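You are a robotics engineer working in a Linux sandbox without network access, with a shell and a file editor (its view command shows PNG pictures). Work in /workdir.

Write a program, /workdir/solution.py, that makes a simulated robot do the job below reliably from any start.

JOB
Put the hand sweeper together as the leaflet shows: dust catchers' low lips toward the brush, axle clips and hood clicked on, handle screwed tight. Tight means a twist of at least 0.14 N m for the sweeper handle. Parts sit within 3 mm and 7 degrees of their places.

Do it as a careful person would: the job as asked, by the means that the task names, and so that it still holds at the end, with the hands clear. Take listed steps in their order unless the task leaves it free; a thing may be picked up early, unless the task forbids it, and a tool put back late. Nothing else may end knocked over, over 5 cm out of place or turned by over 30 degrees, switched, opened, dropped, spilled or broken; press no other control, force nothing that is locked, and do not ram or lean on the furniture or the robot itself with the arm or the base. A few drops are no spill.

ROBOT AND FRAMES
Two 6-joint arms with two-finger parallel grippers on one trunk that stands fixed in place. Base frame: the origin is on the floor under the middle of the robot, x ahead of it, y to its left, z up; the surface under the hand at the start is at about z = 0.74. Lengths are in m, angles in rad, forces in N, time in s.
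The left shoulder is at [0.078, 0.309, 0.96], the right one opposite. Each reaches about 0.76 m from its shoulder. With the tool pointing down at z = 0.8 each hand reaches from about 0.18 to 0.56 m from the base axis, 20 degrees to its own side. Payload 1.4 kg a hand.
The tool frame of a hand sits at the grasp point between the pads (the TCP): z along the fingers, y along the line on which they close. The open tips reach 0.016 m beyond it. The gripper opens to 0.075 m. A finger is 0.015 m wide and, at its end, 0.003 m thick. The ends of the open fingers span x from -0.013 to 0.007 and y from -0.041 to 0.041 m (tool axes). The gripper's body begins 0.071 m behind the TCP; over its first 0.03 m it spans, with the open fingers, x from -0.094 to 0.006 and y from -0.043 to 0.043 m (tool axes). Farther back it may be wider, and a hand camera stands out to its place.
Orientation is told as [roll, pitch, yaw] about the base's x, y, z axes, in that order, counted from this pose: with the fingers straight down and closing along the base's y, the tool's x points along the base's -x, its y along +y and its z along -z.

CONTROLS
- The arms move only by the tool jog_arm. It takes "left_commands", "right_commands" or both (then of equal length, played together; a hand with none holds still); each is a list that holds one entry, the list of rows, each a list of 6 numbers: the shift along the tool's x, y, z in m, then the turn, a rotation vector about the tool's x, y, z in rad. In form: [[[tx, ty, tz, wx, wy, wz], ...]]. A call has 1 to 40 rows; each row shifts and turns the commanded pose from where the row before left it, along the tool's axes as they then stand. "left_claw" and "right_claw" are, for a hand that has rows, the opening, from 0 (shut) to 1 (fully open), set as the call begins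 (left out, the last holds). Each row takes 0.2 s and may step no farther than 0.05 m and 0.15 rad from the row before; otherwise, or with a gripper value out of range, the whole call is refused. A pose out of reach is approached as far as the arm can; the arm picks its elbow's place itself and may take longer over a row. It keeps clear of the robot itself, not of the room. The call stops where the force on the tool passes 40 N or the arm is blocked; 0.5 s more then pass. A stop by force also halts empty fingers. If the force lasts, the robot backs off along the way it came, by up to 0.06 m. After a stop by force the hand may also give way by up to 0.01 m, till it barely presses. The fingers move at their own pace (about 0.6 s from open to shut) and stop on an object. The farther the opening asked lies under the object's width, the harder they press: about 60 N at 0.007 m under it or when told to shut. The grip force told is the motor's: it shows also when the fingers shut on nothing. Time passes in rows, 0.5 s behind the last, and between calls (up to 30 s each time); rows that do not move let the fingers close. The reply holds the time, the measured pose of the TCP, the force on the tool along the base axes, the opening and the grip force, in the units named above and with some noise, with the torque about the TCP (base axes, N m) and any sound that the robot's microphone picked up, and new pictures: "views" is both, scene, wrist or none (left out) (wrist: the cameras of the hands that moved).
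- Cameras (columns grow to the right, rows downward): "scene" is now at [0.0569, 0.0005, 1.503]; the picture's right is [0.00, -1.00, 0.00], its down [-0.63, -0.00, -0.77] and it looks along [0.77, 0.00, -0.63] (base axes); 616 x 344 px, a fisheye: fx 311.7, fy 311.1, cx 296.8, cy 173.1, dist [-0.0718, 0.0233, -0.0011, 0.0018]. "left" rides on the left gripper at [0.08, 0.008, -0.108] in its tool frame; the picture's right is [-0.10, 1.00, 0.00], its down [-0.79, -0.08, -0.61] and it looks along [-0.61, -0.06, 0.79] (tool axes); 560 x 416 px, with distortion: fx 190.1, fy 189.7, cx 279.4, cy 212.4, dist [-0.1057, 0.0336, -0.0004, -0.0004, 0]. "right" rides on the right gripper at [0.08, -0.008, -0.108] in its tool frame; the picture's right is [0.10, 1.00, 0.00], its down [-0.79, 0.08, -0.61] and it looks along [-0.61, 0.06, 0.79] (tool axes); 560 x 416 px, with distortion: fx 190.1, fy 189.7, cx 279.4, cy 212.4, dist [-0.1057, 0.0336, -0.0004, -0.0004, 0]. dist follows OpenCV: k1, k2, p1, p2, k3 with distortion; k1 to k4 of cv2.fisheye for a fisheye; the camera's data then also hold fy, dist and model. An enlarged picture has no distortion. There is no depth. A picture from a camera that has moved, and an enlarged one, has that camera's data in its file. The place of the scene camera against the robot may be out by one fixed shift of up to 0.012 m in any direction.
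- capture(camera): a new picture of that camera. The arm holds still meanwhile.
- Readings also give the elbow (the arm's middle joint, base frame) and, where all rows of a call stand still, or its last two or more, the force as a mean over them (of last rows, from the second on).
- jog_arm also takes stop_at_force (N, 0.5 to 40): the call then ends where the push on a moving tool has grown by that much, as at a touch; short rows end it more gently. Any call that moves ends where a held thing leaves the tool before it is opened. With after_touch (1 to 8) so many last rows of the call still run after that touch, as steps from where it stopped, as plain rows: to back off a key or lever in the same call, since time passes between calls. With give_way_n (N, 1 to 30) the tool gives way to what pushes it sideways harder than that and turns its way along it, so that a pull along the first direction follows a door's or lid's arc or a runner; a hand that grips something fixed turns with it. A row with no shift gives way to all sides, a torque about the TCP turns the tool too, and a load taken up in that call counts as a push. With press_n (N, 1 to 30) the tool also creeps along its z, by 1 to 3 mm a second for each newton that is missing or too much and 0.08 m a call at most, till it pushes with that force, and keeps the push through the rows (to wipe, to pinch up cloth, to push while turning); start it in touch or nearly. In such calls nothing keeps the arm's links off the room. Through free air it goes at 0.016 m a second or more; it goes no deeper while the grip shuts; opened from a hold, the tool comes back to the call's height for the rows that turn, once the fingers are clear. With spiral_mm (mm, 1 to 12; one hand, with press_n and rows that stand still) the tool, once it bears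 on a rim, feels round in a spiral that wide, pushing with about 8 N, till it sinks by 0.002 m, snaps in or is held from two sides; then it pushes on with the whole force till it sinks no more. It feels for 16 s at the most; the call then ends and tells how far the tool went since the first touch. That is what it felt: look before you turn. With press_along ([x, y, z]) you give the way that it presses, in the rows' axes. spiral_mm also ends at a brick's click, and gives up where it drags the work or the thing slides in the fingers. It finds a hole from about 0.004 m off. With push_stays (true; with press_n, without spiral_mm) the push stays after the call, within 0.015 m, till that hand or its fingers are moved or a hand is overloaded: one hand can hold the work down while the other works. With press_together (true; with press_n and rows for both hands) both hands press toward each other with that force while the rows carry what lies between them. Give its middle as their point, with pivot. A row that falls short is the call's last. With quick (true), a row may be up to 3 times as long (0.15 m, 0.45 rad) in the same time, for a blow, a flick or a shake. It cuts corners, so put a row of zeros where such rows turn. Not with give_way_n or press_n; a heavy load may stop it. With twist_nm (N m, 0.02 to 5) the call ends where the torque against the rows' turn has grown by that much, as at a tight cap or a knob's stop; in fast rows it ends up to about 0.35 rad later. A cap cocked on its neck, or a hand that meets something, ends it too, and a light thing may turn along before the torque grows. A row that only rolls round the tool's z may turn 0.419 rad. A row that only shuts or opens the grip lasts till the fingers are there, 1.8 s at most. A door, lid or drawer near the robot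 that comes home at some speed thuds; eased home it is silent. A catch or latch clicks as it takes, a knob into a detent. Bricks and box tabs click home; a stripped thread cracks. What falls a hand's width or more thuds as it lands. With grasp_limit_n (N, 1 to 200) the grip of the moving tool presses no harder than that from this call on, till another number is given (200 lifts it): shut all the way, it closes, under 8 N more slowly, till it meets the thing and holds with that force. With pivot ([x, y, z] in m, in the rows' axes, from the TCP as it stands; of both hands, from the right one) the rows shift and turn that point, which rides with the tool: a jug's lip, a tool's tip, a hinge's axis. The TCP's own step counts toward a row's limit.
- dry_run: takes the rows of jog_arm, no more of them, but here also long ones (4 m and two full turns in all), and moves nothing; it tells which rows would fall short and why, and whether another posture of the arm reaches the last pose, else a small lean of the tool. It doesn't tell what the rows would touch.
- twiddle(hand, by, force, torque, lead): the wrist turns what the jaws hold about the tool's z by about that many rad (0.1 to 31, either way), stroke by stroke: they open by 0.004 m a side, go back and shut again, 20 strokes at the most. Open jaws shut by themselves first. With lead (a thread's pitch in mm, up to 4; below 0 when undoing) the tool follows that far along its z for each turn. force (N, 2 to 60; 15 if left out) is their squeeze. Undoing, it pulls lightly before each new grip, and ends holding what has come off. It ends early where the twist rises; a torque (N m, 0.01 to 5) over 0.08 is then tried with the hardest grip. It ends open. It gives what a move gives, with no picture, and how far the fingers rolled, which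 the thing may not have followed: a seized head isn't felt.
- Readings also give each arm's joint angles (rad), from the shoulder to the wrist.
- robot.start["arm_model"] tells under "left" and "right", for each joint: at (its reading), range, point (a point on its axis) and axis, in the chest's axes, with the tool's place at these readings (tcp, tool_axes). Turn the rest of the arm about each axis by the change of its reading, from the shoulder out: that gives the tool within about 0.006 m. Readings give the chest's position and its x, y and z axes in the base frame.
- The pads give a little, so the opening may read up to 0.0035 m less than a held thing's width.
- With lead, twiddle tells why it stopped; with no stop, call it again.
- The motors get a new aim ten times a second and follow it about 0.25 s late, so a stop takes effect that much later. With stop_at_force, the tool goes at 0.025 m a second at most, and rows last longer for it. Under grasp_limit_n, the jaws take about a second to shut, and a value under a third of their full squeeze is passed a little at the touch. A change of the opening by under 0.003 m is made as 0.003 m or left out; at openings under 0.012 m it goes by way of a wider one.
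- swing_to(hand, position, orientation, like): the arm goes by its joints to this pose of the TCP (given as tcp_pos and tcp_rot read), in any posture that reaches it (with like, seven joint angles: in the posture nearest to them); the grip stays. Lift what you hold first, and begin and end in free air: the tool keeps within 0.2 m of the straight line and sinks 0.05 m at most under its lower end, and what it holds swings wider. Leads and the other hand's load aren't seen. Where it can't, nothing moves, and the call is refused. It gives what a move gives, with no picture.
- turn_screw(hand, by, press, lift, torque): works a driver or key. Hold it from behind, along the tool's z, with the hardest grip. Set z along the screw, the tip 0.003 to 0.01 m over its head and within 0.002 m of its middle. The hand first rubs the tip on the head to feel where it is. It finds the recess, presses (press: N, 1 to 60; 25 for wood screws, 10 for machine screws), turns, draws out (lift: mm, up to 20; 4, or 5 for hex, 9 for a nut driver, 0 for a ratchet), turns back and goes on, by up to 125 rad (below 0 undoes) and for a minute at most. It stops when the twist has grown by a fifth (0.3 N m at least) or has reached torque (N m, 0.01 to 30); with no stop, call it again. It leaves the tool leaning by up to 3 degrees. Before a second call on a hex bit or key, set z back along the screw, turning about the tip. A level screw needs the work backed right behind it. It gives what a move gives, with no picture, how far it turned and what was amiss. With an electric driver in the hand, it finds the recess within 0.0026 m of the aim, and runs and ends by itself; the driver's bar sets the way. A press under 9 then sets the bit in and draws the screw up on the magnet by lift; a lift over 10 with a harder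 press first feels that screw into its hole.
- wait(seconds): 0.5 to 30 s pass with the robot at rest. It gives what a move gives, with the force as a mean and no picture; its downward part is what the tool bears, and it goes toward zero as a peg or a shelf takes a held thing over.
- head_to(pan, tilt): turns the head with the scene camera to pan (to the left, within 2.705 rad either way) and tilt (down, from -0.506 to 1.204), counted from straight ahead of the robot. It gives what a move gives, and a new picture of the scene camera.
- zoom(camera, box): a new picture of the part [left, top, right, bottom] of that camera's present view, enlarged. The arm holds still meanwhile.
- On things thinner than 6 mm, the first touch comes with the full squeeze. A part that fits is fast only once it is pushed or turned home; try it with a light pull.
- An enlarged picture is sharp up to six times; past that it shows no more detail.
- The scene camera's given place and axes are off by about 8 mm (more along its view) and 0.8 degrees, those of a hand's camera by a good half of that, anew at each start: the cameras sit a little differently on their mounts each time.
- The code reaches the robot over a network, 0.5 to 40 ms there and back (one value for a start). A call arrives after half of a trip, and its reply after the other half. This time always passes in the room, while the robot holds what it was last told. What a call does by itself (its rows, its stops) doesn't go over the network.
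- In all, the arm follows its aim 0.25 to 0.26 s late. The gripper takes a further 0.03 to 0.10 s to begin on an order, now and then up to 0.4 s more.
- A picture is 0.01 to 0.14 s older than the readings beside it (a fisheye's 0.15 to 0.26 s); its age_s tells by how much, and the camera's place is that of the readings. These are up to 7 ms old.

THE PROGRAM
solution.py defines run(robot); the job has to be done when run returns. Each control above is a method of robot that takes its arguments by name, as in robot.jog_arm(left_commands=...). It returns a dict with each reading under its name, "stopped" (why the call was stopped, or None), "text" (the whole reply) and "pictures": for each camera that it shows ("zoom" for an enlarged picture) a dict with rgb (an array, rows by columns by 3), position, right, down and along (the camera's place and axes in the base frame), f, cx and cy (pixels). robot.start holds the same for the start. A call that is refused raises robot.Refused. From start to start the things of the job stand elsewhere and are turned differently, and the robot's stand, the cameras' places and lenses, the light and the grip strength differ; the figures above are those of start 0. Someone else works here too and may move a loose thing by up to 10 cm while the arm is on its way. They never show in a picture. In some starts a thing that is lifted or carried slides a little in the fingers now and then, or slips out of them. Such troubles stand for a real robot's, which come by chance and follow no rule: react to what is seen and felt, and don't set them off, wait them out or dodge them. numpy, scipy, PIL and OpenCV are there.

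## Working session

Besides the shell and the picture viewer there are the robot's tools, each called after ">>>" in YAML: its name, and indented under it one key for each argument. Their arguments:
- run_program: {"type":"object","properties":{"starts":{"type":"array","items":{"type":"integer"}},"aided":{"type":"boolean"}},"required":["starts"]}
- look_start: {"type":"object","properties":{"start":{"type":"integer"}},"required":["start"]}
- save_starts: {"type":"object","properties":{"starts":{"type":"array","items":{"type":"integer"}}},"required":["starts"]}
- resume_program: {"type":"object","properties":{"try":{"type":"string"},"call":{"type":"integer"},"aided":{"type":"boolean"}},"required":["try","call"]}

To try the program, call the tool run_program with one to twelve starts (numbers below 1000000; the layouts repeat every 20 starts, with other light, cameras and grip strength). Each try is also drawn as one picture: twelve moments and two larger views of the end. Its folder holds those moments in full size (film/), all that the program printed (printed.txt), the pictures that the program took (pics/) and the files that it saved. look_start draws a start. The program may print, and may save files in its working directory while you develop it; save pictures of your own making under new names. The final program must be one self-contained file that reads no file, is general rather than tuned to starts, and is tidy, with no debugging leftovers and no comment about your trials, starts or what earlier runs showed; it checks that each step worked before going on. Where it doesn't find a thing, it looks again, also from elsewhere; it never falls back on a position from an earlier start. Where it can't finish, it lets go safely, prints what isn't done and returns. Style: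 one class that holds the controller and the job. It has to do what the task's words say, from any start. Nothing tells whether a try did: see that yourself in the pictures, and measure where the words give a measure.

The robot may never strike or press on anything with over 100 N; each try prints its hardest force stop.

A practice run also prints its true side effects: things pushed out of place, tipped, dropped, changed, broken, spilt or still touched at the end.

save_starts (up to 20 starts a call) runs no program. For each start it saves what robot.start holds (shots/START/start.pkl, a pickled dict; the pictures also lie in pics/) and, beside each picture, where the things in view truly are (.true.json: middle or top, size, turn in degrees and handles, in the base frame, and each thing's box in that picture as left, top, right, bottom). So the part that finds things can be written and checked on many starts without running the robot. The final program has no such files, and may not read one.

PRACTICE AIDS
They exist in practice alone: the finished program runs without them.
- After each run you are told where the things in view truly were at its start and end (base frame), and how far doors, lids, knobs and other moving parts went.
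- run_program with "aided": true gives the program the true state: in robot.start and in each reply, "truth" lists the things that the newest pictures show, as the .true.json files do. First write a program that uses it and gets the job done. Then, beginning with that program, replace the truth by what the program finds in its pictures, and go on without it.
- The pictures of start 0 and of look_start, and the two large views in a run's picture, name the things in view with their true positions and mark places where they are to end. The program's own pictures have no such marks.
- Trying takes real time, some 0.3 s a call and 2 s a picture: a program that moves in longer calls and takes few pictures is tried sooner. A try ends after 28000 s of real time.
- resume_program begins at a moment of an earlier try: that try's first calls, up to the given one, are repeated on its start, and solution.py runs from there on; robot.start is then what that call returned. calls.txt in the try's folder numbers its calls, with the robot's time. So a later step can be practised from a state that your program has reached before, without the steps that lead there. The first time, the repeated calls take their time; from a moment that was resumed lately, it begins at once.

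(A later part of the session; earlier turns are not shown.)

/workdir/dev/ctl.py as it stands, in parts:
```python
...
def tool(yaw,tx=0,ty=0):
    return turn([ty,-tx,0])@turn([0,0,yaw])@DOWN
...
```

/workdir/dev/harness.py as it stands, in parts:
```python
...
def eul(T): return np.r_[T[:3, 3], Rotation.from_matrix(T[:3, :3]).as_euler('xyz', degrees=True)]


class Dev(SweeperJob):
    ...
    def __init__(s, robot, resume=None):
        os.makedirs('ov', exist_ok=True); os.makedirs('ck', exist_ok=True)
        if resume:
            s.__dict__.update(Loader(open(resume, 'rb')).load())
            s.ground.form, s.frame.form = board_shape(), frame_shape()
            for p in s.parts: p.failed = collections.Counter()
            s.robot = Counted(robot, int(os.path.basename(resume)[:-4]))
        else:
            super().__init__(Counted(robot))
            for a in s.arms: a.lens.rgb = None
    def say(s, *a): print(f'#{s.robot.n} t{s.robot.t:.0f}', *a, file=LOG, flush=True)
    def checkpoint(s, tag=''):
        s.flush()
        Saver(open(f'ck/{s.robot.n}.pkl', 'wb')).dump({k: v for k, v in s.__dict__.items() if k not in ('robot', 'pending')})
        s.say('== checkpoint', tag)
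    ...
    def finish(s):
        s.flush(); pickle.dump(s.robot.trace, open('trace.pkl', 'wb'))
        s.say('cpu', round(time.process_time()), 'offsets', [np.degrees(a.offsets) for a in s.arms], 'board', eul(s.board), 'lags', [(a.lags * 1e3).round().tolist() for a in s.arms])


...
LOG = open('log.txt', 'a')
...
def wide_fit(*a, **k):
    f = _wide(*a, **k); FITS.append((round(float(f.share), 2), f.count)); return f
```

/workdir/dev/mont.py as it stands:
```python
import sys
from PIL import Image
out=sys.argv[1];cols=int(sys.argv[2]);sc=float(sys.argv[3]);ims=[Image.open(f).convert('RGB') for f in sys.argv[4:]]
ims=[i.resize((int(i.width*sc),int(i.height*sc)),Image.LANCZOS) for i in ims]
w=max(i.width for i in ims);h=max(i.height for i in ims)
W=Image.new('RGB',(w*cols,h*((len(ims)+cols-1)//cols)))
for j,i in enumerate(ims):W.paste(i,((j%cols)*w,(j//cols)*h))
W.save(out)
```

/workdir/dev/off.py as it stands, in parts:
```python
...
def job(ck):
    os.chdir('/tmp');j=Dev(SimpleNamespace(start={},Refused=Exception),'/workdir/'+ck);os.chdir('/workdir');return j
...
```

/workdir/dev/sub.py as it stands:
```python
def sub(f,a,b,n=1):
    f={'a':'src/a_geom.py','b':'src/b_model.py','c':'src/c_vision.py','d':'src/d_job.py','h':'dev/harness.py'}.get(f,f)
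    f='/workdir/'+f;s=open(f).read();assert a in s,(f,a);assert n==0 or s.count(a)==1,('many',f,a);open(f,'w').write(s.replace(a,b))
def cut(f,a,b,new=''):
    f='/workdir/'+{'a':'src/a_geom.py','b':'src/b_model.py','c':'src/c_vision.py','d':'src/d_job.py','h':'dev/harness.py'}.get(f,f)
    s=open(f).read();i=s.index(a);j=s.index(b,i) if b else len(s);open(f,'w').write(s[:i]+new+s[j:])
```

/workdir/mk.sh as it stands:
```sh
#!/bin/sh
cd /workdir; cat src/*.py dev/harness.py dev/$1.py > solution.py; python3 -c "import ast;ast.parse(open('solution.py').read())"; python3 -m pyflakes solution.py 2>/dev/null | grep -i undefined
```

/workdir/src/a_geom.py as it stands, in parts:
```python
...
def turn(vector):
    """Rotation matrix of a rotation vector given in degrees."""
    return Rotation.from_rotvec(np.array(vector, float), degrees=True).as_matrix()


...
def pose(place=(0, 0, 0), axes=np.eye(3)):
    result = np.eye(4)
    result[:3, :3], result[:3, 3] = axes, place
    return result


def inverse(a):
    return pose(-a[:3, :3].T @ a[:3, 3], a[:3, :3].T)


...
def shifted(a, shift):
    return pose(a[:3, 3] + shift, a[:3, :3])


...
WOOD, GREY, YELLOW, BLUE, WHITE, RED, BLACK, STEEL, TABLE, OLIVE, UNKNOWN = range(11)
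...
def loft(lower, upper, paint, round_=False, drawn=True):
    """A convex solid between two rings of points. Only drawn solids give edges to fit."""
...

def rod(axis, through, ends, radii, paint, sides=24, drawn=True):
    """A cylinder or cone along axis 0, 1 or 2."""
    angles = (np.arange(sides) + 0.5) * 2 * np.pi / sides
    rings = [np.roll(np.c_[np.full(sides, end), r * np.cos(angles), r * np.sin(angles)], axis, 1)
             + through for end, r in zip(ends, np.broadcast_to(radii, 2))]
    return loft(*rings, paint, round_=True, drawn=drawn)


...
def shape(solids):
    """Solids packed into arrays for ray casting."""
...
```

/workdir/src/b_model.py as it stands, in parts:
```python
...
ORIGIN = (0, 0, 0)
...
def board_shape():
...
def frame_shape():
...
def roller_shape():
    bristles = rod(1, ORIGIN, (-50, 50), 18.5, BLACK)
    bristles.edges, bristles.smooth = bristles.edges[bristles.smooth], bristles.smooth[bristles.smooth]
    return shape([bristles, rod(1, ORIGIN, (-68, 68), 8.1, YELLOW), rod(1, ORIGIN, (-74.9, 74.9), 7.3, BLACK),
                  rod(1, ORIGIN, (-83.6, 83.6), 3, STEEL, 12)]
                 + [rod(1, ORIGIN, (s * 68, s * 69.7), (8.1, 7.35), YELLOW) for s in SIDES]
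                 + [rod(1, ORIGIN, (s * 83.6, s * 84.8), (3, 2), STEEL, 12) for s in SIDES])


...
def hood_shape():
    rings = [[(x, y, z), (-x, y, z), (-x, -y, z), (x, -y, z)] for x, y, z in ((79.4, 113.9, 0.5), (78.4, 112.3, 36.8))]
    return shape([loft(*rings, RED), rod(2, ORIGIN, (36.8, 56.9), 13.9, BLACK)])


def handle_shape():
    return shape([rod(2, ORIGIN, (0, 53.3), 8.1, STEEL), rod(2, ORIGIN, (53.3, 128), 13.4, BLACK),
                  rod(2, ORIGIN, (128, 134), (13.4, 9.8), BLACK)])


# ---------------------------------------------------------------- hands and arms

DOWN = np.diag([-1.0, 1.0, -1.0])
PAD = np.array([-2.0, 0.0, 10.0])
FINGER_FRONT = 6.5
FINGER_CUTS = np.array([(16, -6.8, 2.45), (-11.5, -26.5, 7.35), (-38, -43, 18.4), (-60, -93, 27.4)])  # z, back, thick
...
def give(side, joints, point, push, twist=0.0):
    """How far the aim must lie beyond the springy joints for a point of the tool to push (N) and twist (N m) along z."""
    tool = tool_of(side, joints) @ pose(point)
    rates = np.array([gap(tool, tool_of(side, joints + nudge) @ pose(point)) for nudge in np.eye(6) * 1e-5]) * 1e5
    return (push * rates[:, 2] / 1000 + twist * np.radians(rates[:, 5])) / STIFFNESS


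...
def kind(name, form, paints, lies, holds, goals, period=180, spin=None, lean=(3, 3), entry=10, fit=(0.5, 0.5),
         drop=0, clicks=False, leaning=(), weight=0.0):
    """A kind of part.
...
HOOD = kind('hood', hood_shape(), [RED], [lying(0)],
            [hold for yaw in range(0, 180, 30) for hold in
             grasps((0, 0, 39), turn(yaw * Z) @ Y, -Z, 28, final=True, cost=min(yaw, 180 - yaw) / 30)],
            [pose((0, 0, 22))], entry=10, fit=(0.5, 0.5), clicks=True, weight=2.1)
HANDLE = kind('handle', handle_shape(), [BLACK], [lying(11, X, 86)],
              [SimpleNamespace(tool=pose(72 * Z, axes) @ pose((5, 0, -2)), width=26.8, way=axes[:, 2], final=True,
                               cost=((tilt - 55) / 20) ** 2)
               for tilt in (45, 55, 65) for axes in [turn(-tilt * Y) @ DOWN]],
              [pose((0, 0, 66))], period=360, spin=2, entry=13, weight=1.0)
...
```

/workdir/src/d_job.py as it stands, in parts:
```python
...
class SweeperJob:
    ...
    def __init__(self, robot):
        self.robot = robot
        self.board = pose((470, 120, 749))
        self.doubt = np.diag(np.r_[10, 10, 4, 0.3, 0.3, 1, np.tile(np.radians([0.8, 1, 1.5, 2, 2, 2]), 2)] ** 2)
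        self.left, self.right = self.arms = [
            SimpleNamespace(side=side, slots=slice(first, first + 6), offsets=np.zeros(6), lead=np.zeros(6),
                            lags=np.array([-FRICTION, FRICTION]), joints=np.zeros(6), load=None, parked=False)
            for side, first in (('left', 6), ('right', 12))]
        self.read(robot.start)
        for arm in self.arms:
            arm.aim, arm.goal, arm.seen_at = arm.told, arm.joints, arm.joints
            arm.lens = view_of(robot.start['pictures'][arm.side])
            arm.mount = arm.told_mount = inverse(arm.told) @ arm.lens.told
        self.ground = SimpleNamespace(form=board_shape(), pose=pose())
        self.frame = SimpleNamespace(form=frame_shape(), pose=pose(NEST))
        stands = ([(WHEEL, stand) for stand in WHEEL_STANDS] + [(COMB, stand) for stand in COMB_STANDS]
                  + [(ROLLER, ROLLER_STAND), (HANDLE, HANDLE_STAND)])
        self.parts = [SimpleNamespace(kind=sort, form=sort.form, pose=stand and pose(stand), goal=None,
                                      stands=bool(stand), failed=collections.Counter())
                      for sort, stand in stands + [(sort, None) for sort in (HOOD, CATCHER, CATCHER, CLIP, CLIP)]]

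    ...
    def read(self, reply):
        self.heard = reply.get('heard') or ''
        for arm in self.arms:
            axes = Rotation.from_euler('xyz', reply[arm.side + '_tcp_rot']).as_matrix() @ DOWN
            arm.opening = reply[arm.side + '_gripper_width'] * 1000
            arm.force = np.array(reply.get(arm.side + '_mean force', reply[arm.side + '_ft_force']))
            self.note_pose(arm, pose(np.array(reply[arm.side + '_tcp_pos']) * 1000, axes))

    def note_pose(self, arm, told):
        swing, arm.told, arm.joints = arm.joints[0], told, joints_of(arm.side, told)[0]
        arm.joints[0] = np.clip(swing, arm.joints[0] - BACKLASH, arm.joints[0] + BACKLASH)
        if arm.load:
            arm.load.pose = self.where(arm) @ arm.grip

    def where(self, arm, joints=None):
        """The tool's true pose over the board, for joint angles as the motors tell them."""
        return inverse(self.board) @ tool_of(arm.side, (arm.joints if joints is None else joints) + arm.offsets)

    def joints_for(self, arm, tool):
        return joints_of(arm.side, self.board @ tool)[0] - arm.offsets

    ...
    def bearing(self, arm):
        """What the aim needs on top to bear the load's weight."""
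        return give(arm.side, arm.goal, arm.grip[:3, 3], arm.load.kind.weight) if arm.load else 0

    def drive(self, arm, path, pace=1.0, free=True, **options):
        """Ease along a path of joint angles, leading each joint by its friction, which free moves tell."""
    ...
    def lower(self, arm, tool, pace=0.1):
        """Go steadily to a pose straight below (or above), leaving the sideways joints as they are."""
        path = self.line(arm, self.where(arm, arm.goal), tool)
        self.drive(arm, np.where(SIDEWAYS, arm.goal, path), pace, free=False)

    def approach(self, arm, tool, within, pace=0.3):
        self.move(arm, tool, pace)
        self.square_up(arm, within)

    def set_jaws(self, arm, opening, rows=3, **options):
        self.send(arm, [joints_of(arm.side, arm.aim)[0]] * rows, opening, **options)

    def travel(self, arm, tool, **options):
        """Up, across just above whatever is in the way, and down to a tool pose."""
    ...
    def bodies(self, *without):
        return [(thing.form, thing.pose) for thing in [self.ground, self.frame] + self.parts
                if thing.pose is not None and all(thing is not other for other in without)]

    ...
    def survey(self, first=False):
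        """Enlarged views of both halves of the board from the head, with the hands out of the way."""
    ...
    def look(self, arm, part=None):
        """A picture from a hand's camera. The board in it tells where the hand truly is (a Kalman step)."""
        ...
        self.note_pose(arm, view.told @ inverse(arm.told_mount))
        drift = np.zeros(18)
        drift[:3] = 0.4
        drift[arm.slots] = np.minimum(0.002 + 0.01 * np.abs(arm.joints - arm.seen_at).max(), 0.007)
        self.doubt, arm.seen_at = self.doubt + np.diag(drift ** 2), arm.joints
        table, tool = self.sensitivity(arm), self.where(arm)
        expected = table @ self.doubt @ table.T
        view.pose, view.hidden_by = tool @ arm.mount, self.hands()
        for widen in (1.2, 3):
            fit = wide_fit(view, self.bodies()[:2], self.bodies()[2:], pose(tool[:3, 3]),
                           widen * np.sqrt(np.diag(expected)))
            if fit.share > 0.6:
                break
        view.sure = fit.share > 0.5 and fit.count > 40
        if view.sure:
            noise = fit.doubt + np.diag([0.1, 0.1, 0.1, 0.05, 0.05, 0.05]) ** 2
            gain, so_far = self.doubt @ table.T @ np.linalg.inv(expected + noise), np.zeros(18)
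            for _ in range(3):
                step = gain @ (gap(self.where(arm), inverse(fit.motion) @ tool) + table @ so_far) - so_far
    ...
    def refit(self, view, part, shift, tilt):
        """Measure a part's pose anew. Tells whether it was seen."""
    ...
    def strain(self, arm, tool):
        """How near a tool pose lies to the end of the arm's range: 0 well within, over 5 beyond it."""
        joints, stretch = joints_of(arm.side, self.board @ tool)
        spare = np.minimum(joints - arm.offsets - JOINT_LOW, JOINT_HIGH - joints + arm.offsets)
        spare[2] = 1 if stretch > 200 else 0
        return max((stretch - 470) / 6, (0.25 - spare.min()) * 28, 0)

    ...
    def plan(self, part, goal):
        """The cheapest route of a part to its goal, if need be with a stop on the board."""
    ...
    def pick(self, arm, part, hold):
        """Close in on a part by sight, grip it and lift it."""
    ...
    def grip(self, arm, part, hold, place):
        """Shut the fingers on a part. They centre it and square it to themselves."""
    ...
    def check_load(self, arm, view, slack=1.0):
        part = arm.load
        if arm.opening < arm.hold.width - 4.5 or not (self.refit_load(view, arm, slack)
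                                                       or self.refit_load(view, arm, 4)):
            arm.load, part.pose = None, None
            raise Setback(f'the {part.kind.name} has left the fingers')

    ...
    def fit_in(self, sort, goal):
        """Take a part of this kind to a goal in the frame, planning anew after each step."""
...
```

View /tmp/m.jpg

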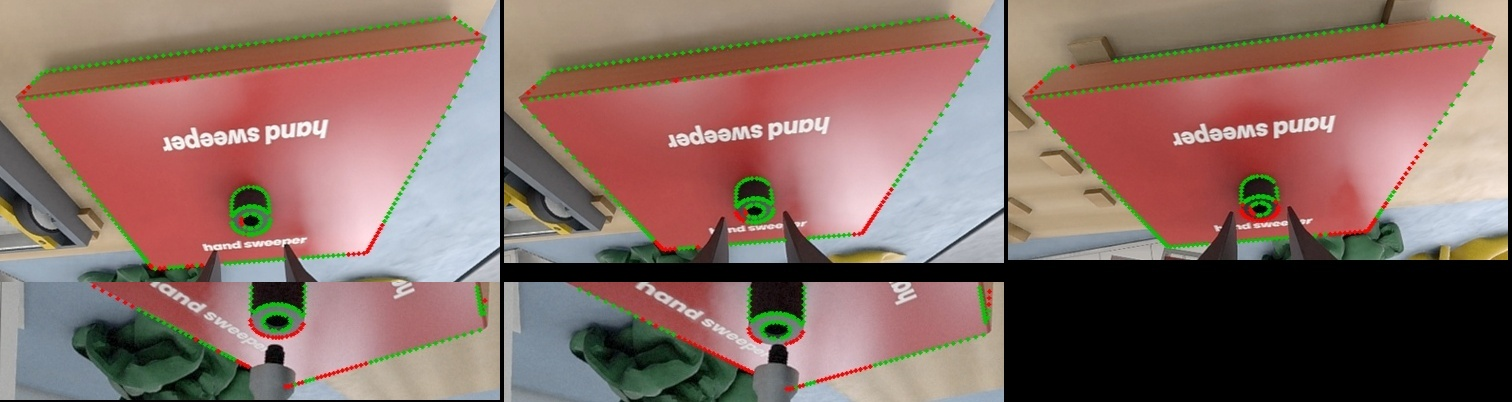

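```bash
cd /workdir && cat > /tmp/a.py <<'E'
exec(open('/workdir/dev/off.py').read())
j=job('runs/020_start0/ck/342.pkl')
for a in j.arms:a.offsets=np.zeros(6)
for bx,by in ((422,148),(472,148),(472,98),(522,148),(422,98)):
    j.board=pose((bx,by,749))
    print('board',bx,by)
    for arm in j.arms:
        for hz in (72,95,118):
            out=[]
            for tilt in (0,15,25,35,45,55,65,80):
                ok=[];
                yaws=np.arange(-180,180,5)
                for yaw in yaws:
                    good=True
                    for z0 in (66,78):
                        T=pose((40,0,z0),turn(yaw*Z))@pose(hz*Z,turn(-tilt*Y)@DOWN)@pose((5,0,-2))
                        good&=j.strain(arm,T)<4
                    ok.append(good)
                best=(0,0);i=0
                for k,g in itertools.groupby(ok):
                    n=len(list(g))
                    if k and n>best[1]-best[0]:best=(i,i+n)
                    i+=n
                out.append(f'{tilt}:[{yaws[best[0]]},{yaws[best[1]-1]}]' if best[1] else f'{tilt}:-')
            print('  ',arm.side,hz,*out)
E
python3 /tmp/a.py
```

```text
board 422 148
   left 72 0:[-135,90] 15:[-130,85] 25:[-120,80] 35:[-115,70] 45:[-110,65] 55:[-105,65] 65:[-100,60] 80:[5,50]
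   left 95 0:[-135,-60] 15:[-125,80] 25:[-115,70] 35:[-110,65] 45:[-105,65] 55:[-100,60] 65:[-100,55] 80:[5,50]
   left 118 0:[-135,-105] 15:[-110,65] 25:[-105,65] 35:[-105,60] 45:[-100,60] 55:[-100,60] 65:[-95,55] 80:[0,50]
   right 72 0:- 15:- 25:- 35:- 45:[10,85] 55:[0,95] 65:[-10,105] 80:[-15,110]
   right 95 0:- 15:- 25:- 35:- 45:[15,80] 55:[0,95] 65:[-5,105] 80:[-15,110]
   right 118 0:- 15:- 25:- 35:- 45:[20,75] 55:[5,90] 65:[-5,100] 80:[-15,110]
board 472 148
   left 72 0:[70,95] 15:[-105,70] 25:[-105,65] 35:[-100,65] 45:[-100,65] 55:[-100,60] 65:[-95,60] 80:[-85,45]
   left 95 0:- 15:[-85,50] 25:[-95,60] 35:[-95,60] 45:[-95,60] 55:[-95,60] 65:[-95,55] 80:[-85,45]
   left 118 0:- 15:[-55,15] 25:[-90,50] 35:[-95,55] 45:[-95,55] 55:[-95,55] 65:[-95,55] 80:[-85,45]
   right 72 0:- 15:- 25:- 35:- 45:[40,50] 55:[10,80] 65:[0,90] 80:[-15,100]
   right 95 0:- 15:- 25:- 35:- 45:- 55:[10,80] 65:[0,90] 80:[-10,100]
   right 118 0:- 15:- 25:- 35:- 45:- 55:[15,75] 65:[0,90] 80:[-10,100]
board 472 98
   left 72 0:- 15:[-70,20] 25:[-95,45] 35:[-100,50] 45:[-100,55] 55:[-100,55] 65:[-100,50] 80:[-90,50]
   left 95 0:- 15:- 25:[-85,40] 35:[-95,45] 45:[-100,50] 55:[-100,50] 65:[-100,50] 80:[-90,45]
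   left 118 0:- 15:- 25:[-80,30] 35:[-90,40] 45:[-95,45] 55:[-95,50] 65:[-95,50] 80:[-90,45]
   right 72 0:- 15:- 25:- 35:- 45:[5,80] 55:[-10,90] 65:[-15,100] 80:[-20,105]
   right 95 0:- 15:- 25:- 35:- 45:[10,75] 55:[-5,90] 65:[-15,95] 80:[-20,105]
   right 118 0:- 15:- 25:- 35:- 45:[15,65] 55:[-5,85] 65:[-10,95] 80:[-20,105]
board 522 148
   left 72 0:- 15:- 25:[-60,30] 35:[-80,45] 45:[-85,50] 55:[-85,55] 65:[-90,55] 80:[-85,50]
   left 95 0:- 15:- 25:[-50,15] 35:[-75,40] 45:[-80,50] 55:[-85,50] 65:[-85,55] 80:[-85,50]
   left 118 0:- 15:- 25:[-35,0] 35:[-70,35] 45:[-80,45] 55:[-85,50] 65:[-85,50] 80:[-85,50]
   right 72 0:- 15:- 25:- 35:- 45:- 55:[30,50] 65:[10,75] 80:[-5,90]
   right 95 0:- 15:- 25:- 35:- 45:- 55:- 65:[10,75] 80:[-5,90]
   right 118 0:- 15:- 25:- 35:- 45:- 55:- 65:[15,70] 80:[-5,85]
board 422 98
   left 72 0:[-140,-70] 15:[-135,80] 25:[-120,65] 35:[-115,60] 45:[-110,60] 55:[-110,55] 65:[-105,50] 80:[-20,45]
   left 95 0:[-140,-105] 15:[-120,65] 25:[-115,60] 35:[-110,55] 45:[-110,55] 55:[-105,55] 65:[-105,50] 80:[-90,45]
   left 118 0:[-140,-140] 15:[-100,50] 25:[-105,50] 35:[-105,55] 45:[-105,50] 55:[-105,50] 65:[-100,50] 80:[-90,45]
   right 72 0:- 15:- 25:- 35:[5,80] 45:[-10,100] 55:[-15,105] 65:[-20,110] 80:[-25,110]
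   right 95 0:- 15:- 25:- 35:[15,75] 45:[-5,95] 55:[-15,105] 65:[-20,105] 80:[-20,110]
   right 118 0:- 15:- 25:- 35:[25,65] 45:[0,90] 55:[-10,100] 65:[-15,105] 80:[-20,110]
```

```bash
cd /workdir && cat > /tmp/p.py <<'E'
exec(open('/workdir/dev/sub.py').read())
sub('a','''def rod(axis, through, ends, radii, paint, sides=24, drawn=True):
    """A cylinder or cone along axis 0, 1 or 2."""''','''def rod(axis, through, ends, radii, paint, sides=24, drawn=True, rims=(True, True)):
    """A cylinder or cone along axis 0, 1 or 2. rims tells which of its ends show as edges."""''')
sub('a','''    return loft(*rings, paint, round_=True, drawn=drawn)''','''    solid = loft(*rings, paint, round_=True)
    keep = np.repeat([*rims, True], sides) & drawn
    solid.edges, solid.smooth = solid.edges[keep], solid.smooth[keep]
    return solid''')
sub('b','''    bristles = rod(1, ORIGIN, (-50, 50), 18.5, BLACK)
    bristles.edges, bristles.smooth = bristles.edges[bristles.smooth], bristles.smooth[bristles.smooth]
    return shape([bristles, rod(1, ORIGIN, (-68, 68), 8.1, YELLOW), rod(1, ORIGIN, (-74.9, 74.9), 7.3, BLACK),
                  rod(1''','''    return shape([rod(1, ORIGIN, (-50, 50), 18.5, BLACK, rims=(False, False)),
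                  rod(1, ORIGIN, (-68, 68), 8.1, YELLOW), rod(1, ORIGIN, (-74.9, 74.9), 7.3, BLACK),
                  rod(1''')
sub('b','''rod(2, ORIGIN, (36.8, 56.9), 13.9, BLACK)])''','''rod(2, ORIGIN, (36.8, 56.5), 13.8, BLACK, rims=(True, False)),
                  rod(2, ORIGIN, (56.5, 56.6), 13.8, STEEL), rod(2, ORIGIN, (56.6, 56.65), 7.2, BLACK)])''')
cut('b','def handle_shape','# ---------------------------------------------------------------- hands','''def handle_shape():
    """From the tip of its thread upward."""
    profile = [((0, 2), (3.3, 4.8), BLACK, (True, False)), ((2, 12), 4.8, BLACK, (False, False)),
               ((12, 23), 11, STEEL, (True, False)), ((23, 27.5), (11, 8), STEEL, (False, False)),
               ((27.5, 53), 8, STEEL, (False, False)), ((53, 56), (12.2, 13.2), BLACK, (True, False)),
               ((56, 128), 13.2, BLACK, (False, False)), ((128, 133), (13.2, 9.6), BLACK, (False, True))]
    return shape([rod(2, ORIGIN, ends, radii, paint, rims=rims) for ends, radii, paint, rims in profile])


''')
sub('d','''        for widen in (1.2, 3):
            fit = wide_fit(view, self.bodies()[:2], self.bodies()[2:], pose(tool[:3, 3]),
                           widen * np.sqrt(np.diag(expected)))''','''        marks = [self.ground, self.frame] + [part for part in self.parts if part.kind is HOOD and part.goal is not None]
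        for widen in (1.2, 3):
            fit = wide_fit(view, [(mark.form, mark.pose) for mark in marks], self.bodies(*marks), pose(tool[:3, 3]),
                           widen * np.sqrt(np.diag(expected)))''')
sub('h','''            s.ground.form, s.frame.form = board_shape(), frame_shape()''','''            s.ground.form, s.frame.form = board_shape(), frame_shape()
            for a in s.arms: a.__dict__.setdefault('push', 0)''')
sub('d','''        return give(arm.side, arm.goal, arm.grip[:3, 3], arm.load.kind.weight) if arm.load else 0''','''        return give(arm.side, arm.goal, arm.grip[:3, 3], arm.load.kind.weight - arm.push) if arm.load else 0''')
sub('d','''joints=np.zeros(6), load=None, parked=False)''','''joints=np.zeros(6), load=None, push=0, parked=False)''')
E
python3 /tmp/p.py; cat > dev/t3.py <<'E'
def run(robot):
    j=Dev(robot,'/workdir/runs/020_start0/ck/342.pkl')
    try:
        arm=j.right;part=arm.load
        arm.grip=inverse(HANDLE.holds[1].tool);j.note_pose(arm,arm.told)
        j.check_load(arm, j.look(arm, part),.5)
        seat=pose((0,0,66),turn(80*Z))
        j.travel(arm, shifted(j.frame.pose @ seat, (HANDLE.entry + 20) * Z) @ inverse(arm.grip), pace=0.7)
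        j.check_load(arm, j.look(arm, part),.5)
        for _ in range(2):
            j.approach(arm, shifted(j.frame.pose @ seat, 19 * Z) @ inverse(arm.grip), 0.4)
            j.check_load(arm, j.look(arm, part),.3)
        j.approach(arm, shifted(j.frame.pose @ seat, 18 * Z) @ inverse(arm.grip), 0.4)
        j.checkpoint('lined')
        j.lower(arm, shifted(j.frame.pose @ seat, 8 * Z) @ inverse(arm.grip))
        j.say('lowered',arm.force,eul(part.pose))
        arm.push=3
        j.drive(arm,[arm.goal],free=False)
        j.say('pushed',arm.force,eul(part.pose))
        j.look(arm,part)
        j.checkpoint('in')
        for yaw in (60,40,20,10):
            a=eul(j.where(arm,arm.goal)@arm.grip)[5]
            j.drive(arm,[j.joints_for(arm,j.frame.pose@pose((0,0,74),turn(y*Z))@inverse(arm.grip)) for y in np.linspace(a,yaw,5)[1:]],0.3,free=False)
            j.say('turned',yaw,arm.force,j.robot.last['right_wrist_torque'],eul(part.pose))
        j.look(arm,part)
        j.checkpoint('turned')
        j.set_jaws(arm,32)
        j.look(arm,part)
        j.checkpoint('open')
    finally:j.finish()
E
./mk.sh t3
```

```text
(no output)
```

>>> resume_program:
  try: "020_start0"
  call: 342

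```text
start 0: the program ran to its end; ended at 511 s after 23 calls; force stops 0; side effects: none; picture: runs/021_start0/film.png
truly, at the start (base frame, m): brush roller middle [0.352, -0.117, 0.769], turned 0.0 degrees; sweeper wheel middle [0.362, 0.238, 0.769], turned 0.0 degrees; sweeper wheel middle [0.362, 0.178, 0.769], turned 0.0 degrees; sweeper wheel middle [0.362, 0.118, 0.769], turned 0.0 degrees; sweeper wheel middle [0.362, 0.058, 0.769], turned 0.0 degrees; brush comb middle [0.417, -0.117, 0.769], turned -90.0 degrees; brush comb middle [0.457, -0.117, 0.769], turned -90.0 degrees; dust catcher middle [0.331, 0.354, 0.772], turned 84.0 degrees; dust catcher middle [0.422, 0.423, 0.772], turned -90.0 degrees; axle clip middle [0.538, -0.096, 0.753], turned -118.0 degrees; axle clip middle [0.604, -0.042, 0.753], turned 2.0 degrees; sweeper hood middle [0.544, 0.423, 0.777], turned -90.0 degrees; sweeper handle middle [0.597, -0.217, 0.82], turned -90.0 degrees; sweeper work board middle [0.472, 0.148, 0.756], turned -90.0 degrees; sweeper frame middle [0.512, 0.148, 0.766], turned -90.0 degrees
truly, at the end (base frame, m): sweeper hood middle [0.511, 0.152, 0.802], turned -90.0 degrees; sweeper handle middle [0.511, 0.154, 0.892], turned -82.0 degrees; sweeper frame middle [0.511, 0.148, 0.766], turned -90.0 degrees; sweeper work board middle [0.472, 0.148, 0.756], turned -90.0 degrees; staff t-shirt middle [0.769, 0.254, 0.786], its own corners (two of the hem, then the upper outer ends) [[0.671, 0.296, 0.742], [0.702, 0.278, 0.741], [0.671, 0.215, 0.771], [0.673, 0.228, 0.744]], the middle of its top edge [0.827, 0.233, 0.819], 12% lying open; hand sweeper leaflet middle [0.777, -0.131, 0.873], turned -82.0 degrees
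```

```bash
cd /workdir && cat > dev/lg.sh <<'E'
#!/bin/sh
grep -v "${3:-ZZZZ}" /workdir/runs/$1*/log.txt | sed 's/array//g; s/np.float64//g; s/  */ /g' | cut -c1-${2:-190}
E
dev/lg.sh 021; ls runs/021_start0/ov; python3 dev/mont.py /tmp/m.jpg 2 1.0 $(ls runs/021_start0/ov/*.jpg | tail -4)
```

```text
#343 t0 look right [(0.86, 42)] at [ 121.09 -367.63 102.67] surprise [-0.35 -0.35 -0.12 -0. 0.22 -0.08]
#343 t0 load [(0.19, 75)] in frame [ 85.78 -367.66 33.83 0.22 -0.49 -0.14] by [0. 0. 0. 0. 0. 0.] op 26.1
#343 t0 load [(0.79, 83)] in frame [ 85.65 -367.54 20.07 0.44 -2.93 -0.24] by [ -0.12 0.12 -13.76 0.21 -2.44 -0.09] op 26.1
#345 t487 look right [(0.7, 213)] at [ 39.7 -2.71 182.35] surprise [-1.72 -2.67 -3.51 -0.06 0.95 -0.21]
#345 t487 load [(0.93, 86)] in frame [-0.55 -1.59 99.52 0.43 -0.35 79.76] by [ 0.06 0.08 -0.05 0.03 -0.07 -0.01] op 25.7
#348 t489 look right [(0.58, 254), (0.62, 251)] at [ 41.39 -4.05 171.55] surprise [ 0.78 -4.01 -1.03 0.12 0.41 -0.59]
#348 t489 load [(0.92, 87)] in frame [ 1.07 -1.9 88.75 0.6 -1.04 79.4 ] by [-0. -0. 0.01 -0.01 -0. -0. ] op 25.7
#351 t491 look right [(0.59, 239), (0.61, 239)] at [ 40.85 -0.03 173.72] surprise [-0.1 -0.21 1.4 0.2 -0.15 0.06]
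#351 t491 load [(0.93, 86)] in frame [ 1.4 2.2 90.9 -0.02 -1.18 80.08] by [ 0.02 0.07 -0.02 0.03 -0.03 -0.01] op 25.7
#355 t495 == checkpoint lined
#356 t496 lowered [4.8 3.3 1.4] [39.29 2.46 76.49 0.96 -0.84 79.76]
#357 t497 pushed [-5.1 -2.8 1.6] [39.01 2.21 74.49 1.12 -0.82 79.45]
#358 t497 look right [(0.54, 265), (0.55, 260)] at [ 40.73 -1.72 157.94] surprise [ 0.64 -1.71 0.51 0.22 0.08 -0.06]
#358 t497 == checkpoint in
#359 t501 turned 60 [4.3 2.3 2.8] [0.21, 0.18, 0.08] [42.09 -0.13 75.64 0.65 -0.63 59.99]
#360 t504 turned 40 [-1.1 -1.8 -0.9] [0.22, -0.12, 0.07] [42.88 0.01 74.98 0.32 -0.52 39.95]
#361 t508 turned 20 [-3.1 -4.2 -0.5] [0.1, -0.34, 0.08] [43.6 -0.01 73.99 0.12 -0.38 20.16]
#362 t510 turned 10 [-2. -5.1 -0.5] [0.03, -0.14, 0.1] [44.1 -0.43 73.82 -0.04 -0.64 10.25]
#363 t510 look right [(0.71, 175)] at [ 40.54 1.59 155.45] surprise [-1.84 2.12 -1.33 -0.36 -0.33 0.71]
#363 t510 == checkpoint turned
#365 t511 look right [(0.69, 175)] at [ 40.62 1.67 155.25] surprise [-0.54 -0.23 -1.98 -0.06 0.04 0.15]
#365 t511 == checkpoint open
#365 t511 cpu 4 offsets [([ 1.07, -0.05, 0.89, 2.71, 0.69, 4.24]), ([-0.22, 0.94, 0.21, 1.04, 2. , 0.94])] board [460.27 156.51 747.89 0.07 0.44 1. ] lags [[[-8.0, -13.0, -20.0, -3.0, -9.0, 
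0343.jpg
0343.pkl
0345.jpg
0345.pkl
0348.jpg
0348.pkl
0351.jpg
0351.pkl
0358.jpg
0358.pkl
0363.jpg
0363.pkl
0365.jpg
0365.pkl
```

View /tmp/m.jpg

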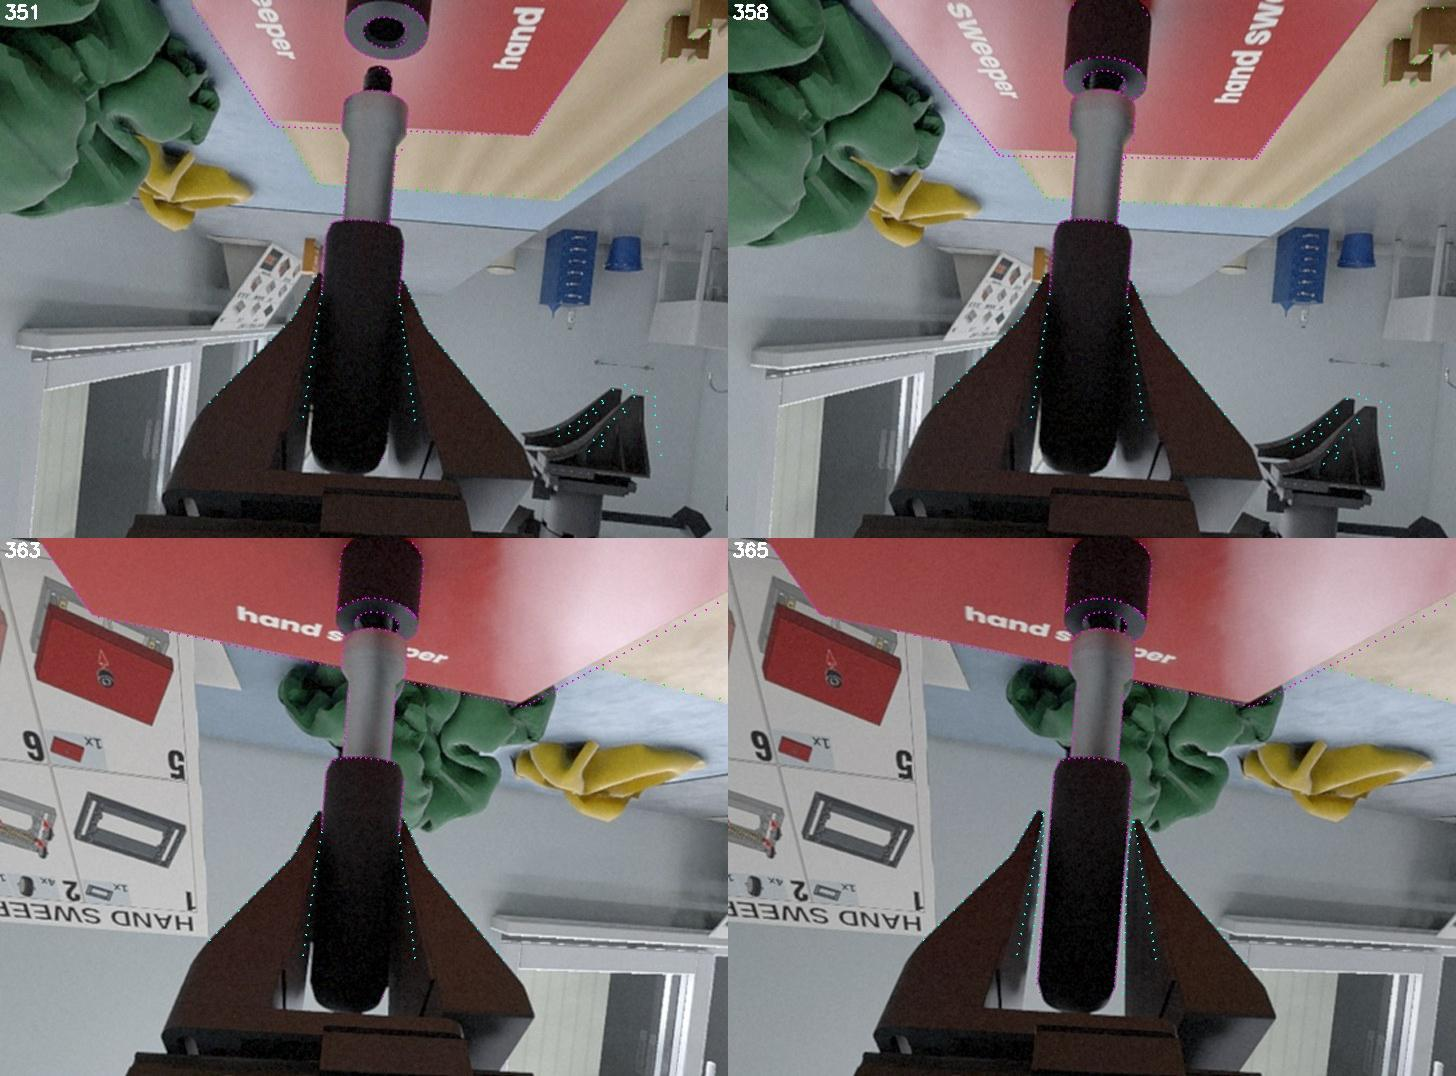

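```bash
cd /workdir && dev/lg.sh 019 260 | tail -22; cat > dev/t4.py <<'E'
def run(robot):
    j=Dev(robot,'/workdir/runs/019_start0/ck/333.pkl')
    try:
        j.robot.wait(seconds=.5)
        for t in j.robot.truth or []: print(t,file=LOG)
        views=j.survey()
        for t in j.robot.truth or []: print(t,file=LOG)
    finally:j.finish()
E
./mk.sh t4
```

```text
#304 t430 PICK left hood [ 70.24 274.19 1.97 -0.27 0.64 -0.18] tool [ -0.29 -19.36 -0.08]
#306 t434 look left [(0.96, 116)] at [ 64.26 274.66 104.21] surprise [-0.42 -0.01 -0.34 -0.22 -0.03 0.11]
#306 t434 find hood [(0.86, 270), (0.85, 270), (0.86, 270), (0.86, 270)] [ 71.89 275.43 -0.06 0.48 1.01 0.14]
#308 t435 look left [(0.97, 104)] at [ 66.38 274.72 81.62] surprise [-0.43 -1.1 0.07 -0.15 0.02 -0.21]
#308 t435 refit hood [(0.84, 253)] [ 71.63 275.52 0.08 0.54 0.89 0.26] by [-0.26 0.09 0.14 0.06 -0.12 0.12]
#309 t438 GRIP miss [ 0.84 0.4 -0.63 0.05 -0. -0.09]
#312 t441 look left [(0.87, 83)] at [ 57.01 273.64 72.51] surprise [-1.07 -0.24 -2.13 -0.07 0.22 -0.1 ]
#312 t441 load [(0.76, 220)] in frame [ 20.55 273.18 16.77 -0.03 2.57 0.32] by [ 0.24 -0.3 1.04 -0.08 -0.58 -0.2 ] op 27.7
#312 t441 plan hood (0.0, 'left', 'put', ([40.16, 0.24, 19.87, 0.01, -0.04, 0.05])) cpu 0.1
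#314 t446 look left [(0.96, 125)] at [ 28.46 1.52 100.45] surprise [ 0.75 -0.59 2.32 0.11 -0.28 -0.33]
#314 t446 load [(0.71, 208)] in frame [-6.99 1.81 44.98 0.73 1.2 -0.13] by [ 0.04 0.09 0.1 0.08 -0.14 0. ] op 27.7
#319 t450 look left [(0.92, 83)] at [28.71 2.48 86.77] surprise [-0.42 0.01 -0.12 0.01 0.04 0.06]
#319 t450 frame [40.17 0.25 -0.13 0.01 -0.04 0.05]
#319 t450 load [(0.63, 218)] in frame [-6.79 3.05 31.26 0.98 1.29 0.05] by [-0.04 -0.11 -0.05 -0.14 0.08 -0.05] op 27.7
#325 t456 PRESS from [-0.43 -0.81 22.45 -0.07 -0.1 -0.04]
 #329 jog_arm {'heard': 'snap'}
#330 t461 pressed [[3.0, -1.0, 14.0], [2.0, -0.0, 18.0], [-1.0, 1.0, 24.0], [1.0, -2.0, 26.0], [-4.0, 1.0, 0.0]] [-0.04 -1.01 21.51 -0.21 -0.43 -0.09]
#330 t461 LET GO at [-0.04 -1.01 21.51 -0.21 -0.43 -0.09] F [-3.7 1.1 0.3]
#333 t464 look left [(0.88, 164)] at [ 33.11 0.9 101.66] surprise [ 0.17 0.7 -0.77 0.03 -0.03 0.01]
#333 t464 refit hood [(0.79, 248)] [39.73 0.44 21.71 0.21 0.72 0.09] by [-0.43 0.2 1.84 0.19 0.75 0.04]
#333 t464 == checkpoint hood
#333 t464 cpu 11 offsets [([ 0.84, -0.06, 1.09, 2.51, 0.74, 4.42]), ([ 0.14, 1.04, -0.11, 1.6 , 1.66, 1.23])] board [458.55 152.87 746.45 0.07 0.41 0.96] lags [[[-8.0, -13.0, -18.0, -3.0, -9.0, -9.0], [8.0, 11.0, -3.0, 12.0, 5.0, 4.0]], [[-7.0, -13.0, -9.0, -6
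```

>>> resume_program:
  try: "019_start0"
  call: 333
  aided: true

```text
start 0: the program ran to its end; ended at 472 s after 5 calls; force stops 0; side effects: none; picture: runs/022_start0/film.png
truly, at the start (base frame, m): brush roller middle [0.352, -0.117, 0.769], turned 0.0 degrees; sweeper wheel middle [0.362, 0.238, 0.769], turned 0.0 degrees; sweeper wheel middle [0.362, 0.178, 0.769], turned 0.0 degrees; sweeper wheel middle [0.362, 0.118, 0.769], turned 0.0 degrees; sweeper wheel middle [0.362, 0.058, 0.769], turned 0.0 degrees; brush comb middle [0.417, -0.117, 0.769], turned -90.0 degrees; brush comb middle [0.457, -0.117, 0.769], turned -90.0 degrees; dust catcher middle [0.331, 0.354, 0.772], turned 84.0 degrees; dust catcher middle [0.422, 0.423, 0.772], turned -90.0 degrees; axle clip middle [0.538, -0.096, 0.753], turned -118.0 degrees; axle clip middle [0.604, -0.042, 0.753], turned 2.0 degrees; sweeper hood middle [0.544, 0.423, 0.777], turned -90.0 degrees; sweeper handle middle [0.597, -0.217, 0.82], turned -90.0 degrees; sweeper work board middle [0.472, 0.148, 0.756], turned -90.0 degrees; sweeper frame middle [0.512, 0.148, 0.766], turned -90.0 degrees
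truly, at the end (base frame, m): sweeper hood middle [0.512, 0.151, 0.803], turned -90.0 degrees; sweeper handle middle [0.597, -0.217, 0.82], turned -90.0 degrees
```

```bash
cd /workdir && ls runs/019_start0/ck; cat > dev/t3.py <<'E'
def run(robot):
    j=Dev(robot,'/workdir/runs/019_start0/ck/304.pkl')
    try:
        j.fit_in(HOOD,HOOD.goals[0]);j.checkpoint('hood')
        part=j.parts[7];goal=HANDLE.goals[0]
        r=j.plan(part,goal);arm=r.first.arm;part.pose=r.first.place
        j.pick(arm,part,r.first.hold)
        seat=pose((0,0,66),turn(80*Z))
        j.travel(arm, shifted(j.frame.pose @ seat, (HANDLE.entry + 20) * Z) @ inverse(arm.grip), pace=0.7)
        j.check_load(arm, j.look(arm, part),.5)
        for _ in range(2):
            j.approach(arm, shifted(j.frame.pose @ seat, 19 * Z) @ inverse(arm.grip), 0.4)
            j.check_load(arm, j.look(arm, part),.3)
        j.approach(arm, shifted(j.frame.pose @ seat, 18 * Z) @ inverse(arm.grip), 0.4)
        j.lower(arm, shifted(j.frame.pose @ seat, 8 * Z) @ inverse(arm.grip))
        j.say('lowered',arm.force,eul(part.pose))
        arm.push=3
        j.drive(arm,[arm.goal],free=False)
        j.say('pushed',arm.force,eul(part.pose))
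        j.look(arm,part)
        j.checkpoint('in')
        grip=arm.grip
        def arc(a,b,pace,**k):
            j.drive(arm,[j.joints_for(arm,j.frame.pose@pose((0,0,73),turn(y*Z))@inverse(grip)) for y in np.linspace(a,b,15)[1:]],pace,free=False,**k)
        def tell(tag):j.say(tag,arm.force,j.robot.last['right_wrist_torque'],j.robot.last['right_finger_force'],eul(j.where(arm)@grip),'op',round(arm.opening,1))
        for n in range(45):
            try: arc(80,10,.6,twist_nm=.25)
            except Setback as e:
                tell('STOP '+str(e));j.checkpoint('stop');break
            tell(f'turned {n}')
            arm.load=None;j.set_jaws(arm,38,2)
            if n%5==0:
                v=j.look(arm,part);part.pose=j.frame.pose@pose((0,0,part.pose[2,3]));j.refit(v,part,(.5,.5,3),.5)
            arc(10,80,.8)
            tell('back')
            if n%5==0:
                v=j.look(arm,part);j.refit(v,part,(.5,.5,3),.5);j.checkpoint('open')
            j.set_jaws(arm,0,2,grasp_limit_n=12)
            arm.load=part;arm.grip=inverse(j.where(arm))@part.pose
        j.look(arm,part)
    finally:j.finish()
E
./mk.sh t3
```

```text
282.pkl
304.pkl
333.pkl
```

>>> resume_program:
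  try: "019_start0"
  call: 304

```text
start 0: the program ran to its end; ended at 1124 s after 250 calls; force stops 0; side effects: sweeper handle is still touched; picture: runs/023_start0/film.png
truly, at the start (base frame, m): brush roller middle [0.352, -0.117, 0.769], turned 0.0 degrees; sweeper wheel middle [0.362, 0.238, 0.769], turned 0.0 degrees; sweeper wheel middle [0.362, 0.178, 0.769], turned 0.0 degrees; sweeper wheel middle [0.362, 0.118, 0.769], turned 0.0 degrees; sweeper wheel middle [0.362, 0.058, 0.769], turned 0.0 degrees; brush comb middle [0.417, -0.117, 0.769], turned -90.0 degrees; brush comb middle [0.457, -0.117, 0.769], turned -90.0 degrees; dust catcher middle [0.331, 0.354, 0.772], turned 84.0 degrees; dust catcher middle [0.422, 0.423, 0.772], turned -90.0 degrees; axle clip middle [0.538, -0.096, 0.753], turned -118.0 degrees; axle clip middle [0.604, -0.042, 0.753], turned 2.0 degrees; sweeper hood middle [0.544, 0.423, 0.777], turned -90.0 degrees; sweeper handle middle [0.597, -0.217, 0.82], turned -90.0 degrees; sweeper work board middle [0.472, 0.148, 0.756], turned -90.0 degrees; sweeper frame middle [0.512, 0.148, 0.766], turned -90.0 degrees
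truly, at the end (base frame, m): brush roller middle [0.511, 0.147, 0.77], turned 0.0 degrees; sweeper wheel middle [0.547, 0.241, 0.77], turned 0.0 degrees; sweeper wheel middle [0.475, 0.241, 0.77], turned 0.0 degrees; sweeper wheel middle [0.547, 0.053, 0.77], turned 0.0 degrees; sweeper wheel middle [0.475, 0.053, 0.77], turned 0.0 degrees; brush comb middle [0.536, 0.148, 0.783], turned -90.0 degrees; brush comb middle [0.486, 0.147, 0.783], turned -90.0 degrees; dust catcher middle [0.562, 0.147, 0.776], turned 90.0 degrees; dust catcher middle [0.461, 0.147, 0.776], turned -90.0 degrees; axle clip middle [0.511, 0.066, 0.788], turned -90.0 degrees; axle clip middle [0.511, 0.228, 0.788], turned -90.0 degrees; sweeper hood middle [0.511, 0.147, 0.799], turned -90.0 degrees; sweeper handle middle [0.511, 0.147, 0.883], turned -10.0 degrees; sweeper frame middle [0.511, 0.147, 0.766], turned -90.0 degrees; sweeper work board middle [0.471, 0.148, 0.756], turned -90.0 degrees; staff t-shirt middle [0.769, 0.254, 0.786], its own corners (two of the hem, then the upper outer ends) [[0.671, 0.296, 0.742], [0.702, 0.278, 0.741], [0.671, 0.215, 0.771], [0.673, 0.228, 0.744]], the middle of its top edge [0.827, 0.233, 0.819], 12% lying open
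```

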